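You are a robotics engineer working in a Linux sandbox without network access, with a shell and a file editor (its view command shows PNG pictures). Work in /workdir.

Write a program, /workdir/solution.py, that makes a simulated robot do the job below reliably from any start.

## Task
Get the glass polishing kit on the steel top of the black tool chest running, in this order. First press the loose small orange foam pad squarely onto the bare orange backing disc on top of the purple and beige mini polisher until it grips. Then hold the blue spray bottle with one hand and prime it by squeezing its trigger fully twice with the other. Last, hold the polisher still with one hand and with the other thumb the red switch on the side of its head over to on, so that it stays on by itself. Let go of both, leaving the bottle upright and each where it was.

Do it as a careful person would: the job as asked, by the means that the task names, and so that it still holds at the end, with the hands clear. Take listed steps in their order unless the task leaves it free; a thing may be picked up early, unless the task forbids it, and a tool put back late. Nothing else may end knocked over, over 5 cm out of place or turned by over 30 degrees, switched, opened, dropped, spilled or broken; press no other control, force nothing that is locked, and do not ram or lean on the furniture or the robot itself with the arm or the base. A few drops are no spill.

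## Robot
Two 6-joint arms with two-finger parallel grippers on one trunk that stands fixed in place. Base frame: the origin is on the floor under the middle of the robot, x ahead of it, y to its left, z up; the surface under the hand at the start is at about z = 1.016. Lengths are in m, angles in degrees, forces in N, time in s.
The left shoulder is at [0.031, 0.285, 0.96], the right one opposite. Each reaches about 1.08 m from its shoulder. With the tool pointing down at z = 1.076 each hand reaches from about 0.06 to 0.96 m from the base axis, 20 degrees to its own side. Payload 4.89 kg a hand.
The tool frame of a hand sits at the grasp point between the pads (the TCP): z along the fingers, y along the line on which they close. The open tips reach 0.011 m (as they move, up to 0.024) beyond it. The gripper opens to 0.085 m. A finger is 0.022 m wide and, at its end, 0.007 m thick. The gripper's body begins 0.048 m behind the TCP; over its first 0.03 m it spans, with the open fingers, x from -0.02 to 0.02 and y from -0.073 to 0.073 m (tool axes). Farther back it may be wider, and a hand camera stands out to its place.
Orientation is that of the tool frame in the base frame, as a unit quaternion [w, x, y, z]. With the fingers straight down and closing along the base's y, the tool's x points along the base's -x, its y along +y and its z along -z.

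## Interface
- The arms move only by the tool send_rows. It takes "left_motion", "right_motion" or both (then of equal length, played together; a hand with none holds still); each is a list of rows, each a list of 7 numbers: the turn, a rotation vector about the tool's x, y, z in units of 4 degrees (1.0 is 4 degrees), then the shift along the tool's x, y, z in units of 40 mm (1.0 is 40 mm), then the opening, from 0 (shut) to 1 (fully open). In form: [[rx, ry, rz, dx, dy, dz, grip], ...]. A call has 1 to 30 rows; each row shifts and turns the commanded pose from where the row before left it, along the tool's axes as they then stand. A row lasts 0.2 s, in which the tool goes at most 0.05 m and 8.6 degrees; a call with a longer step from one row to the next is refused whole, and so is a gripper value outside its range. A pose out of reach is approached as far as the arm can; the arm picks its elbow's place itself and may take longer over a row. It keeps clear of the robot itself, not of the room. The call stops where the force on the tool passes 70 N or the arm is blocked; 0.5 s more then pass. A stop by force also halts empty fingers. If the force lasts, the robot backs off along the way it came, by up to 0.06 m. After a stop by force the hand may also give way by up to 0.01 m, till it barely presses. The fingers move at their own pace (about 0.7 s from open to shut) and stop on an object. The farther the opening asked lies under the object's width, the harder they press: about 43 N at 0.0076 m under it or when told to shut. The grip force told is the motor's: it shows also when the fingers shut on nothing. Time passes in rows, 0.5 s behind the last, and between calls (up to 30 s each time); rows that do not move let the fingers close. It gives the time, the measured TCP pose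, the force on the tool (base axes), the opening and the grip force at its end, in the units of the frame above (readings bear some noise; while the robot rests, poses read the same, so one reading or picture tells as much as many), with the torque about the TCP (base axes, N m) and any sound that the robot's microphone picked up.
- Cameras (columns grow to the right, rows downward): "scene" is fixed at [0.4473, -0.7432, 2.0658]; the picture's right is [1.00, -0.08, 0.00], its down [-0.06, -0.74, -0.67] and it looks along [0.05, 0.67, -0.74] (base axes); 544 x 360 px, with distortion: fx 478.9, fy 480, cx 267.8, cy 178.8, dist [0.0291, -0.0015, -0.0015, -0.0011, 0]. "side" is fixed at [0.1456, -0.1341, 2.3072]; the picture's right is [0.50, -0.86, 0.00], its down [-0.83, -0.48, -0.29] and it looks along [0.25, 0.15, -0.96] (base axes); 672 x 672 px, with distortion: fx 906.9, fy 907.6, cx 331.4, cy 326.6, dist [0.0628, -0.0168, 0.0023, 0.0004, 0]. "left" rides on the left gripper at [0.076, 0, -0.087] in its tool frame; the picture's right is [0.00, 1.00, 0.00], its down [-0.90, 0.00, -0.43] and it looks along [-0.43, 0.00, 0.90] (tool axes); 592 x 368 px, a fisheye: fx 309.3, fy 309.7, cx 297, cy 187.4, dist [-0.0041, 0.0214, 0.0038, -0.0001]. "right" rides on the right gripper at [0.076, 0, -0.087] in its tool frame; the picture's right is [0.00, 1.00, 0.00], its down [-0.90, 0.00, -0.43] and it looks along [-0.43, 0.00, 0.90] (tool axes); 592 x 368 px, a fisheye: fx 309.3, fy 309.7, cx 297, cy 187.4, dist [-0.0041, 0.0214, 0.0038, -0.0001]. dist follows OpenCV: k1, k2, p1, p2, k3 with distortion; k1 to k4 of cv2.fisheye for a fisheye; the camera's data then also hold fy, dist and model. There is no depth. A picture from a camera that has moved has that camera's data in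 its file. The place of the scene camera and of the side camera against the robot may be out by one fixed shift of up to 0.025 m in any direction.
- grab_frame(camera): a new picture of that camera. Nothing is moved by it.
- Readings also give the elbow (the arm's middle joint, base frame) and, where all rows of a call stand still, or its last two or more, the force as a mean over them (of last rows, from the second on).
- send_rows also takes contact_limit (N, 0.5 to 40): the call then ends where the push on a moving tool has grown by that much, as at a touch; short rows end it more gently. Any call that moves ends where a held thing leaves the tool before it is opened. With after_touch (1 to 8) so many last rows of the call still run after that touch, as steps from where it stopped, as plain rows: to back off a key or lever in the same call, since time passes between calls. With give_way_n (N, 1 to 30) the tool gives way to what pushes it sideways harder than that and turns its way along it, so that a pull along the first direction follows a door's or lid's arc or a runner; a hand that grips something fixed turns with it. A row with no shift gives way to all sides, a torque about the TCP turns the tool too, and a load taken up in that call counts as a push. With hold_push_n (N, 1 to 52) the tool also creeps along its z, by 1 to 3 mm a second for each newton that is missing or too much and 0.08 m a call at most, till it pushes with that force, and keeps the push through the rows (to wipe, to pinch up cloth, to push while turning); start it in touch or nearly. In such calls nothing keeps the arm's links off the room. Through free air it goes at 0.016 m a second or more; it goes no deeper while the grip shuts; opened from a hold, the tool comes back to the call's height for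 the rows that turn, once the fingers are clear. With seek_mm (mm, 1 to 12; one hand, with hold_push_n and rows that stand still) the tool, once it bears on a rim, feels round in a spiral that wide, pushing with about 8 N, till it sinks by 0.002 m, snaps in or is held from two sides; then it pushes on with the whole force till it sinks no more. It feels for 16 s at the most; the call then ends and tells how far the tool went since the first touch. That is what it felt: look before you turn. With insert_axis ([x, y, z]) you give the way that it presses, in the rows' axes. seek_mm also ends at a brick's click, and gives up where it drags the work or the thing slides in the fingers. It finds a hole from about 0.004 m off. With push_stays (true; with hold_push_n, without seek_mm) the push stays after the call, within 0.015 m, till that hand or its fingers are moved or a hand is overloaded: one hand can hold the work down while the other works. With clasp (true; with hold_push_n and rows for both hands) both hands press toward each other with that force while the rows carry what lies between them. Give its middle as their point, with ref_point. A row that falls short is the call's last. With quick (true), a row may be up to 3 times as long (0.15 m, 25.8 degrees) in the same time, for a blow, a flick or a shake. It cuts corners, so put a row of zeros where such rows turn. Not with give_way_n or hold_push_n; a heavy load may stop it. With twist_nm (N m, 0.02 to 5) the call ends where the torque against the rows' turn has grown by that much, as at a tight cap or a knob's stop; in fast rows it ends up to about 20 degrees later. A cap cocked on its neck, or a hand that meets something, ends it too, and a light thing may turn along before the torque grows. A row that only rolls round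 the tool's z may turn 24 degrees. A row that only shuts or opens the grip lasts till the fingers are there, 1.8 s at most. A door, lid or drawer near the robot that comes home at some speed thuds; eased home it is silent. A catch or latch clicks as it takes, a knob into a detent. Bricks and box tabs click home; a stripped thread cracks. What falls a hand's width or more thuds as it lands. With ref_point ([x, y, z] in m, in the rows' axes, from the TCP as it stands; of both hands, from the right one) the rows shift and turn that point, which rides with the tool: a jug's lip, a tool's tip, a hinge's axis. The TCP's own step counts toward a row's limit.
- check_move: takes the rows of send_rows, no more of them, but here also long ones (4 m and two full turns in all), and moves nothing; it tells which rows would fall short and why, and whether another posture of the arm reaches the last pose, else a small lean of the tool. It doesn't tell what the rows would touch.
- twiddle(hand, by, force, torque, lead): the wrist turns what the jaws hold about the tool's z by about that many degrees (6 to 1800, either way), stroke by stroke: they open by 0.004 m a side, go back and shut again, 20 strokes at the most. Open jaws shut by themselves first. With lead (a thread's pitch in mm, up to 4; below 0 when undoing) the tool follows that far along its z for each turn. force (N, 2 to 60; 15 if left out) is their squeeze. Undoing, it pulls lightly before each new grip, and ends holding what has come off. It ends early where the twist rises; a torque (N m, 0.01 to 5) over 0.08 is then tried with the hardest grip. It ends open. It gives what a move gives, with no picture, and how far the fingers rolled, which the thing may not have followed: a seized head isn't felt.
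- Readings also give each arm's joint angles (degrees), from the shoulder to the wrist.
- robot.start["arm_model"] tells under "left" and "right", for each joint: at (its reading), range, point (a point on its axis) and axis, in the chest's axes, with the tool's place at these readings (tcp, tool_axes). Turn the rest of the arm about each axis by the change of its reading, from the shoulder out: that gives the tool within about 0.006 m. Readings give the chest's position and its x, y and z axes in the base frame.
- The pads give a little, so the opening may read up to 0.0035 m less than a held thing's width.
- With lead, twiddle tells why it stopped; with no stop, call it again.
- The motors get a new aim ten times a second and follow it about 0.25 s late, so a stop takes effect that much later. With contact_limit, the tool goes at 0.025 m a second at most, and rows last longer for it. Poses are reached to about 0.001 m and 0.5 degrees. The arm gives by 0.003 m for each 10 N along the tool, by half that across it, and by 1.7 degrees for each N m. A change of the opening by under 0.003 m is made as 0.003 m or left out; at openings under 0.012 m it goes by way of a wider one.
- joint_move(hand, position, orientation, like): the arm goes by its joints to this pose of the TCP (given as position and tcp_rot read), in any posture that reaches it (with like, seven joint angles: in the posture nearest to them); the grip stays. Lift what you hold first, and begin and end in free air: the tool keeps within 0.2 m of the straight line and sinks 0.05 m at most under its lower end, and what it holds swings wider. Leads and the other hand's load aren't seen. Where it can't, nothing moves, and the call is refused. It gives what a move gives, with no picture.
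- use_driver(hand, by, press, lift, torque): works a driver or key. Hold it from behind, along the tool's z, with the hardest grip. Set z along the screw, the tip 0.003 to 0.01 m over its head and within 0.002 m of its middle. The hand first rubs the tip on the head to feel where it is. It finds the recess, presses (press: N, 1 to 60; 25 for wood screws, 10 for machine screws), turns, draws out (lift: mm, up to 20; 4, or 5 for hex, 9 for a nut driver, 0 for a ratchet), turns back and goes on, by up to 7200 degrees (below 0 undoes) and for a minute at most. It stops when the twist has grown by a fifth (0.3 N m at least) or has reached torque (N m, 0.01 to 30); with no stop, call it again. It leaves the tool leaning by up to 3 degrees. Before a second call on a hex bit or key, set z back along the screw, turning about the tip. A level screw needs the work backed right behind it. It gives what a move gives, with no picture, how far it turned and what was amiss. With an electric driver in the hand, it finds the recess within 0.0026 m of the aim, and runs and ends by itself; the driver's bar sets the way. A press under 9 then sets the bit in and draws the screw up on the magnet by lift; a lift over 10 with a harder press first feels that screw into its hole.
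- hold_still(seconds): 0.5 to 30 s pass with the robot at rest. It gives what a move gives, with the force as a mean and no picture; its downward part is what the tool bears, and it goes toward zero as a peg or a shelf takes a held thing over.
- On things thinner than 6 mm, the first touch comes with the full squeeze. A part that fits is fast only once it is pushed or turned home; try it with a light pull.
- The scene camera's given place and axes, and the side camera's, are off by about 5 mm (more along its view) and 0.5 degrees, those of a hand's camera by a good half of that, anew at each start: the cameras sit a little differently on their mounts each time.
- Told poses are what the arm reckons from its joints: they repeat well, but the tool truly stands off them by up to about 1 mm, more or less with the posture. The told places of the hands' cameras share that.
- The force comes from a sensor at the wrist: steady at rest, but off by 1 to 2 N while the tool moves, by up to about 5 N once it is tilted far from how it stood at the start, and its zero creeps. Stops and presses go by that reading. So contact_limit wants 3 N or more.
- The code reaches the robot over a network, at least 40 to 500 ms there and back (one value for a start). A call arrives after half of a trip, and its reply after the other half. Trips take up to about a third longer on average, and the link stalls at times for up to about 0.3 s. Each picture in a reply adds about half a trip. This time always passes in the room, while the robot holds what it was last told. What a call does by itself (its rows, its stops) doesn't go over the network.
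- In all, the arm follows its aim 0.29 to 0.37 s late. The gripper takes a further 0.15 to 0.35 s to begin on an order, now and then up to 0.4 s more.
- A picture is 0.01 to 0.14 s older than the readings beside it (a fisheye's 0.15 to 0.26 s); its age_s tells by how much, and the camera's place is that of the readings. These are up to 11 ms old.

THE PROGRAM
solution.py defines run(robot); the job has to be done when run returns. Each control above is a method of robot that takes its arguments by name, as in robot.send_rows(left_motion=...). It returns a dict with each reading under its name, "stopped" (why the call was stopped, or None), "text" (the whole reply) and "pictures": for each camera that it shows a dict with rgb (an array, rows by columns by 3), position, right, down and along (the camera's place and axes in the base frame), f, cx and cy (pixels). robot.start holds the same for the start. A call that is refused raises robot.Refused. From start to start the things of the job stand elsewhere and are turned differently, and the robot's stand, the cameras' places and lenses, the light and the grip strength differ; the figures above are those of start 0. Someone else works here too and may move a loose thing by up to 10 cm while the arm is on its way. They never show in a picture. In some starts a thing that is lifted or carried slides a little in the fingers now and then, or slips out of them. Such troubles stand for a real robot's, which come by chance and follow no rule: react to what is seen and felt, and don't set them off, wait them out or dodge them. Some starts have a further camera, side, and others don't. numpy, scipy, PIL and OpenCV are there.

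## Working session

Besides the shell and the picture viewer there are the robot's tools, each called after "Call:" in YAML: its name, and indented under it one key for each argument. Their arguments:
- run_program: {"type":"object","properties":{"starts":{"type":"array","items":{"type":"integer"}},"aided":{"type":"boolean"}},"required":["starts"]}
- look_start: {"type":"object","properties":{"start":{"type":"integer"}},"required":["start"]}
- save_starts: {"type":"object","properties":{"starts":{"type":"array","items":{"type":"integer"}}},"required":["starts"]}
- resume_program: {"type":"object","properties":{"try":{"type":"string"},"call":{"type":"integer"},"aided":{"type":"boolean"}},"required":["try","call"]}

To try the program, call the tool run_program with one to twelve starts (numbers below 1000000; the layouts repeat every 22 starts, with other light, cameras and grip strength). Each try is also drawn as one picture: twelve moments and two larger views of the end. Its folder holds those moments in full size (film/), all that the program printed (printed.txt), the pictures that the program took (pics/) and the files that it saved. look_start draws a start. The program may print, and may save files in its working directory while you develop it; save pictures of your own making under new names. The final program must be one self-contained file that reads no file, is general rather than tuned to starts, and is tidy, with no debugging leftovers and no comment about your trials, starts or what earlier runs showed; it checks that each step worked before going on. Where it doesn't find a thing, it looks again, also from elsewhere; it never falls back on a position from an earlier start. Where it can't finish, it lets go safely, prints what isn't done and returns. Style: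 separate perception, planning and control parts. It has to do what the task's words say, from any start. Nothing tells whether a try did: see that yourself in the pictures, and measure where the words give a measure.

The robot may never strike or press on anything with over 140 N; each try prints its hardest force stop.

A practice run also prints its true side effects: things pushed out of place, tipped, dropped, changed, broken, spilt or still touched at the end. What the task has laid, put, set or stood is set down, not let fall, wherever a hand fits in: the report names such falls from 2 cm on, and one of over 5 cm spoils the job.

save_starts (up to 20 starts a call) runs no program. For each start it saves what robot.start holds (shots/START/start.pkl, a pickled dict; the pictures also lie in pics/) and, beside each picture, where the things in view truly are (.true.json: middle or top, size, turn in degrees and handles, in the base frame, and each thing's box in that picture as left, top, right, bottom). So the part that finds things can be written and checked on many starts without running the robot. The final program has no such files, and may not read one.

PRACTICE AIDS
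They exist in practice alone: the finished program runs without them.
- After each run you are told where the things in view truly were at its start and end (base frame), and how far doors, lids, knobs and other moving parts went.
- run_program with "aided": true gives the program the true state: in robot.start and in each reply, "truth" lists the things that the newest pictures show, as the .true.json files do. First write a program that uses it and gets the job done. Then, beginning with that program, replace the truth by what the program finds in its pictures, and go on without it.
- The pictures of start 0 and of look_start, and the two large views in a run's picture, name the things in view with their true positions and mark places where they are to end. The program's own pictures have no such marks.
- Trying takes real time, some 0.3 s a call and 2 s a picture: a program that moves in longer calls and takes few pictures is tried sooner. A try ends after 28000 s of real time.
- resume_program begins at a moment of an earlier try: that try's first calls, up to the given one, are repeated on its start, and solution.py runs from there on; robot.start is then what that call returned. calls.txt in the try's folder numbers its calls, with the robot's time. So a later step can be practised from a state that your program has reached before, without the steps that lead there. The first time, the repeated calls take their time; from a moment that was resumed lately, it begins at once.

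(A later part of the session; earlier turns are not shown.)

```bash
cd /workdir && ls && cat camlib.py && cat kin.py && cat exp_head.py && cat colstat.py && cat sheet.py
```

```text
camlib.py
colstat.py
exp_head.py
kin.py
mont.py
pics
runs
sheet.py
shots
solution.py
start0
tools_list.py
v
import numpy as np, cv2, pickle, json, glob
def K(p): return np.array([[p['f'],0,p['cx']],[0,p.get('fy',p['f']),p['cy']],[0,0,1.]])
def Rc(p): return np.array([p['right'],p['down'],p['along']],float)
def project(p,X):
    X=np.atleast_2d(np.asarray(X,float)); c=(X-np.asarray(p['position']))@Rc(p).T
    d=np.asarray(p['dist'],float)
    if p.get('model')=='fisheye':
        r=np.hypot(c[:,0],c[:,1])+1e-12; th=np.arctan2(r,c[:,2])
        td=th*(1+d[0]*th**2+d[1]*th**4+d[2]*th**6+d[3]*th**8)
        x=c[:,0]/r*td; y=c[:,1]/r*td
    else:
        a=c[:,0]/c[:,2]; b=c[:,1]/c[:,2]; r2=a*a+b*b
        k=1+d[0]*r2+d[1]*r2**2+d[4]*r2**3
        x=a*k+2*d[2]*a*b+d[3]*(r2+2*a*a); y=b*k+d[2]*(r2+2*b*b)+2*d[3]*a*b
    return np.c_[p['f']*x+p['cx'],p['fy']*y+p['cy']]
def rays(p,uv):
    uv=np.atleast_2d(np.asarray(uv,float)); d=np.asarray(p['dist'],float)
    if p.get('model')=='fisheye':
        x=(uv[:,0]-p['cx'])/p['f']; y=(uv[:,1]-p['cy'])/p['fy']; td=np.hypot(x,y)+1e-12; th=td.copy()
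        for _ in range(12): th=td/(1+d[0]*th**2+d[1]*th**4+d[2]*th**6+d[3]*th**8)
        c=np.c_[x/td*np.sin(th),y/td*np.sin(th),np.cos(th)]
    else:
        n=cv2.undistortPoints(uv.reshape(-1,1,2),K(p),d).reshape(-1,2); c=np.c_[n,np.ones(len(n))]
        c/=np.linalg.norm(c,axis=1)[:,None]
    return c@Rc(p)
def onz(p,uv,z):
    r=rays(p,uv); o=np.asarray(p['position']); return o+r*((z-o[2])/r[:,2])[:,None]
def tri(obs):
    A=np.zeros((3,3)); b=np.zeros(3)
    for p,uv in obs:
        r=rays(p,uv)[0]; M=np.eye(3)-np.outer(r,r); A+=M; b+=M@np.asarray(p['position'])
    X=np.linalg.solve(A,b)
    return X,[np.round(project(p,X)[0]-uv,1) for p,uv in obs]
def start(s): return pickle.load(open(f'/workdir/shots/{s}/start.pkl','rb'))
def truth(s):
    th={}
    for f in glob.glob(f'/workdir/shots/{s}/pics/*.true.json'):
        for t in json.load(open(f))['things']: th[t['name']]=t
    return th
def loadpic(path):
    p=json.load(open(path[:-4]+'.json')); p['rgb']=cv2.imread(path)[:,:,::-1].copy(); return p
def zoom(p,box,sc,grid=20):
    x0,y0,x1,y1=box; im=p['rgb'][y0:y1,x0:x1,::-1]
    im=cv2.resize(im,None,fx=sc,fy=sc,interpolation=cv2.INTER_CUBIC)
    if grid:
        for x in range((x0//grid+1)*grid,x1,grid):
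            X=int((x-x0+.5)*sc); cv2.line(im,(X,0),(X,8),(0,255,0),1); cv2.putText(im,str(x),(X-12,20),0,0.4,(0,255,0),1)
        for y in range((y0//grid+1)*grid,y1,grid):
            Y=int((y-y0+.5)*sc); cv2.line(im,(0,Y),(8,Y),(0,255,0),1); cv2.putText(im,str(y),(10,Y+4),0,0.4,(0,255,0),1)
    return im
def ortho(p,o,u,v,ur,vr,res=0.00033,grid=0.01,gamma=0.75):
    o,u,v=map(lambda a:np.array(a,float),(o,u,v))
    U=np.arange(ur[0],ur[1],res); V=np.arange(vr[1],vr[0],-res); UU,VV=np.meshgrid(U,V)
    uv=project(p,o+UU.reshape(-1,1)*u+VV.reshape(-1,1)*v).astype(np.float32)
    im=cv2.remap(p['rgb'][:,:,::-1].copy(),uv[:,0].reshape(UU.shape),uv[:,1].reshape(UU.shape),cv2.INTER_CUBIC)
    im=(255*(im/255.)**gamma).astype(np.uint8); ov=im.copy()
    for a in np.arange(np.ceil(ur[0]/grid),ur[1]/grid):
        X=int((a*grid-ur[0])/res); cv2.line(ov,(X,0),(X,len(V)),(0,255,0),1)
        if a%2==0: cv2.putText(im,'%d'%round(a*grid*1000),(X-10,12),0,0.4,(0,255,255),1); cv2.putText(ov,'%d'%round(a*grid*1000),(X-10,12),0,0.4,(0,255,255),1)
    for a in np.arange(np.ceil(vr[0]/grid),vr[1]/grid):
        Y=int((vr[1]-a*grid)/res); cv2.line(ov,(0,Y),(len(U),Y),(0,255,0),1)
        if a%2==0: cv2.putText(im,'%d'%round(a*grid*1000),(2,Y+4),0,0.4,(0,255,255),1); cv2.putText(ov,'%d'%round(a*grid*1000),(2,Y+4),0,0.4,(0,255,255),1)
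    return cv2.addWeighted(im,.75,ov,.25,0)
def pad_stack(rows):
    R=[]
    for r in rows:
        H=max(i.shape[0] for i in r); R.append(np.hstack([np.pad(i,((0,H-i.shape[0]),(0,4),(0,0))) for i in r]))
    W=max(r.shape[1] for r in R); return np.vstack([np.pad(r,((0,4),(0,W-r.shape[1]),(0,0))) for r in R])
import numpy as np
from scipy.spatial.transform import Rotation as Rot
def aim(az,dip,roll=0.):
    """tool z points along azimuth az, dip below horizontal; roll 0: camera below / toward robot"""
    return (Rot.from_euler('ZY',[az,90+dip],degrees=True)*Rot.from_euler('Z',roll,degrees=True)).as_matrix()
class Arm:
    def __init__(s,m,chest):
        s.at=np.array(m['at']); s.pt=np.array(m['point'])+chest; s.ax=np.array(m['axis']); s.rng=np.array(m['range'])
        s.tcp=np.array(m['tcp'])+chest; s.R=np.array(m['tool_axes']).T; s.idx=[0,1,3,4,5,6]
    def fk(s,q):
        R=np.eye(3); t=np.zeros(3); P=[];A=[]
        for i in s.idx:
            p=R@s.pt[i]+t; a=R@s.ax[i]; a/=np.linalg.norm(a); P.append(p);A.append(a)
            D=Rot.from_rotvec(a*np.radians(q[i]-s.at[i])).as_matrix()
            R=D@R; t=D@(t-p)+p
        return R@s.tcp+t,R@s.R,np.array(P),np.array(A)
    def ik(s,q,p,R):
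        q=q.copy()
        for _ in range(30):
            p0,R0,P,A=s.fk(q); e=np.r_[p-p0,0.3*Rot.from_matrix(R@R0.T).as_rotvec()]
            if np.linalg.norm(e)<2e-4: break
            J=np.r_[np.cross(A,p0-P).T,0.3*A.T]
            d=J.T@np.linalg.solve(J@J.T+1e-5*np.eye(6),e); d*=min(1,0.2/np.abs(d).max())
            q[s.idx]+=np.degrees(d)
        return q,np.linalg.norm(e)
    def track(s,q,p,R):
        p0,R0,_,_=s.fk(q); rv=Rot.from_matrix(R0.T@R).as_rotvec(); n=int(max(np.linalg.norm(p-p0)/.03,np.linalg.norm(rv)/.12))+1
        Q=[];err=0
        for k in range(1,n+1):
            q,e=s.ik(q,p0+(p-p0)*k/n,R0@Rot.from_rotvec(rv*k/n).as_matrix()); Q.append(q); err=max(err,e)
        return Q,err
import numpy as np, pickle, time
from scipy.spatial.transform import Rotation as Rot
np.set_printoptions(precision=4,suppress=True,linewidth=170)
def aim(az,dip,roll=0.):
    return (Rot.from_euler('ZY',[az,90+dip],degrees=True)*Rot.from_euler('Z',roll,degrees=True)).as_matrix()
class X:
    def __init__(s,robot):
        s.r=robot; s.last=robot.start; s.g={h:min(1.,robot.start[h+'_width']/0.085) for h in('left','right')}; s.pics={}
    def pose(s,h):
        q=s.last[h+'_tcp_rot']; return np.array(s.last[h+'_position']),Rot.from_quat([*q[1:],q[0]]).as_matrix()
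    def rows(s,h,p,R,g,step,n=None):
        p0,R0=s.pose(h); R=R0 if R is None else R; p=np.array(p,float); rv=Rot.from_matrix(R0.T@R).as_rotvec()
        n=n or int(max(np.linalg.norm(p-p0)/step,np.degrees(np.linalg.norm(rv))/8))+1
        out=[];Rk=R0
        for k in range(n):
            out.append([*(np.degrees(rv/n)/4),*(Rk.T@(p-p0)/n/.04),g]); Rk=Rk@Rot.from_rotvec(rv/n).as_matrix()
        return [[float(v) for v in r] for r in out]
    def move(s,h,p,R=None,g=None,step=.04,**kw):
        if g is not None: s.g[h]=g
        rows=s.rows(h,p,R,s.g[h],step)
        for i in range(0,len(rows),30):
            s.last=s.r.send_rows(**{h+'_motion':rows[i:i+30]},**kw)
            if s.last['stopped']: break
        s.rep(h,p,R); return s.last
    def rep(s,h,p=None,R=None):
        p1,R1=s.pose(h); L=s.last
        print('t%.1f'%L['time_s'],h,p1,'err',None if p is None else p1-p,None if R is None else round(np.degrees(Rot.from_matrix(R.T@R1).magnitude()),2),'F',L[h+'_force'],'T',L[h+'_torque'],'w',L[h+'_width'],L[h+'_finger_force'],'stop',L['stopped'],'pics',list(L.get('pictures',{})),{k:v for k,v in L.items() if 'sound' in k})
    def grip(s,h,g):
        s.g[h]=g; s.last=s.r.send_rows(**{h+'_motion':[[0,0,0,0,0,0,g]]}); s.rep(h); return s.last
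    def look(s,cam,name):
        o=s.r.grab_frame(camera=cam); p=dict(o['pictures'][cam]); p['state']={k:v for k,v in s.last.items() if k not in('pictures','arm_model')}; p['truth']=o.get('truth'); s.pics[name]=p
        pickle.dump(s.pics,open('pics.pkl','wb')); return o
    def true(s,name,o=None):
        T=(o or s.last)['truth']
        T=T['things'] if isinstance(T,dict) and 'things' in T else T
        for t in T:
            if t['name']==name: return t
from camlib import *
np.set_printoptions(precision=2,suppress=True,linewidth=200)
def wb(rgb):
    im=cv2.GaussianBlur(rgb.astype(np.float32),(0,0),0.8); v=im.max(2); s=(v-im.min(2))/(v+1)
    g=im[(s<.25)&(v>40)&(v<235)]; gain=np.median(g.mean(1,keepdims=True)/g,0)
    return im*gain.astype(np.float32),gain
rows={}
for s in range(22):
    d=start(s); t=truth(s); D=np.array(t['mini polisher backing plate']['centre']); D[2]=1.016
    b=t['glass cleaner spray bottle']; y=np.radians(b['yaw']); f=-np.array([np.cos(y),np.sin(y),0]); B=np.array(b['centre'])-.0075*f; B[2]=1.016
    for cam,p in d['pictures'].items():
        im,gain=wb(p['rgb']); hsv=cv2.cvtColor(im/255,cv2.COLOR_RGB2HSV); rows.setdefault('gain',[]).append(gain)
        for n,X,h0,dh,smin in [('disc',D+(0,0,.099),22,20,.4),('pad',D+(.16,-.13,.023),28,20,.4),('grip',D+(0,.07,.045),305,40,.2),('batt',D+(0,.19,.1),45,30,.08),('body',B+(0,0,.135),210,25,.3),('noz',B+f*.059+(0,0,.214),228,14,.5),('rock',D+(-.045,0,.03),355,15,.5)]:
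            u,v=project(p,X)[0]; r=int(p['f']*.02/np.linalg.norm(X-p['position']))+3
            if not(r<u<im.shape[1]-r and r<v<im.shape[0]-r): continue
            w=hsv[int(v)-r:int(v)+r,int(u)-r:int(u)+r].reshape(-1,3).copy(); w[:,0]=(w[:,0]-h0+180)%360-180
            k=(abs(w[:,0])<dh)&(w[:,1]>smin)&(w[:,2]>.15)
            if k.mean()>(.4 if n not in('noz','rock') else .04): m=np.median(w[k],0); m[0]+=h0; rows.setdefault(n,[]).append(m)
for n,r in rows.items():
    r=np.array(r); print(n,len(r),[np.percentile(r[:,i],[0,5,50,95,100]) for i in range(3)])
import sys,pickle,cv2,numpy as np
def sheet(P,names,out,cols=3,sc=1.0,gamma=1.0):
    ims=[]
    for n in names:
        im=P[n]['rgb'][:,:,::-1].copy()
        if gamma!=1: im=(255*(im/255.)**gamma).astype(np.uint8)
        k=min(592/im.shape[1],368/im.shape[0])*sc
        im=cv2.resize(im,None,fx=k,fy=k,interpolation=cv2.INTER_CUBIC)
        c=np.zeros((int(368*sc)+1,int(592*sc)+1,3),np.uint8); c[:im.shape[0],:im.shape[1]]=im
        cv2.putText(c,n,(5,20),0,0.6,(0,255,0),2); ims.append(c)
    while len(ims)%cols: ims.append(np.zeros_like(ims[0]))
    cv2.imwrite(out,np.vstack([np.hstack(ims[i:i+cols]) for i in range(0,len(ims),cols)]))
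if __name__=='__main__':
    P=pickle.load(open(sys.argv[1]+'/pics.pkl','rb')); names=sys.argv[2].split(',') if len(sys.argv)>2 and sys.argv[2] else list(P)
    sheet(P,names,'v/a.jpg',int(sys.argv[3]) if len(sys.argv)>3 else 3,float(sys.argv[4]) if len(sys.argv)>4 else 1,float(sys.argv[5]) if len(sys.argv)>5 else 1)
```

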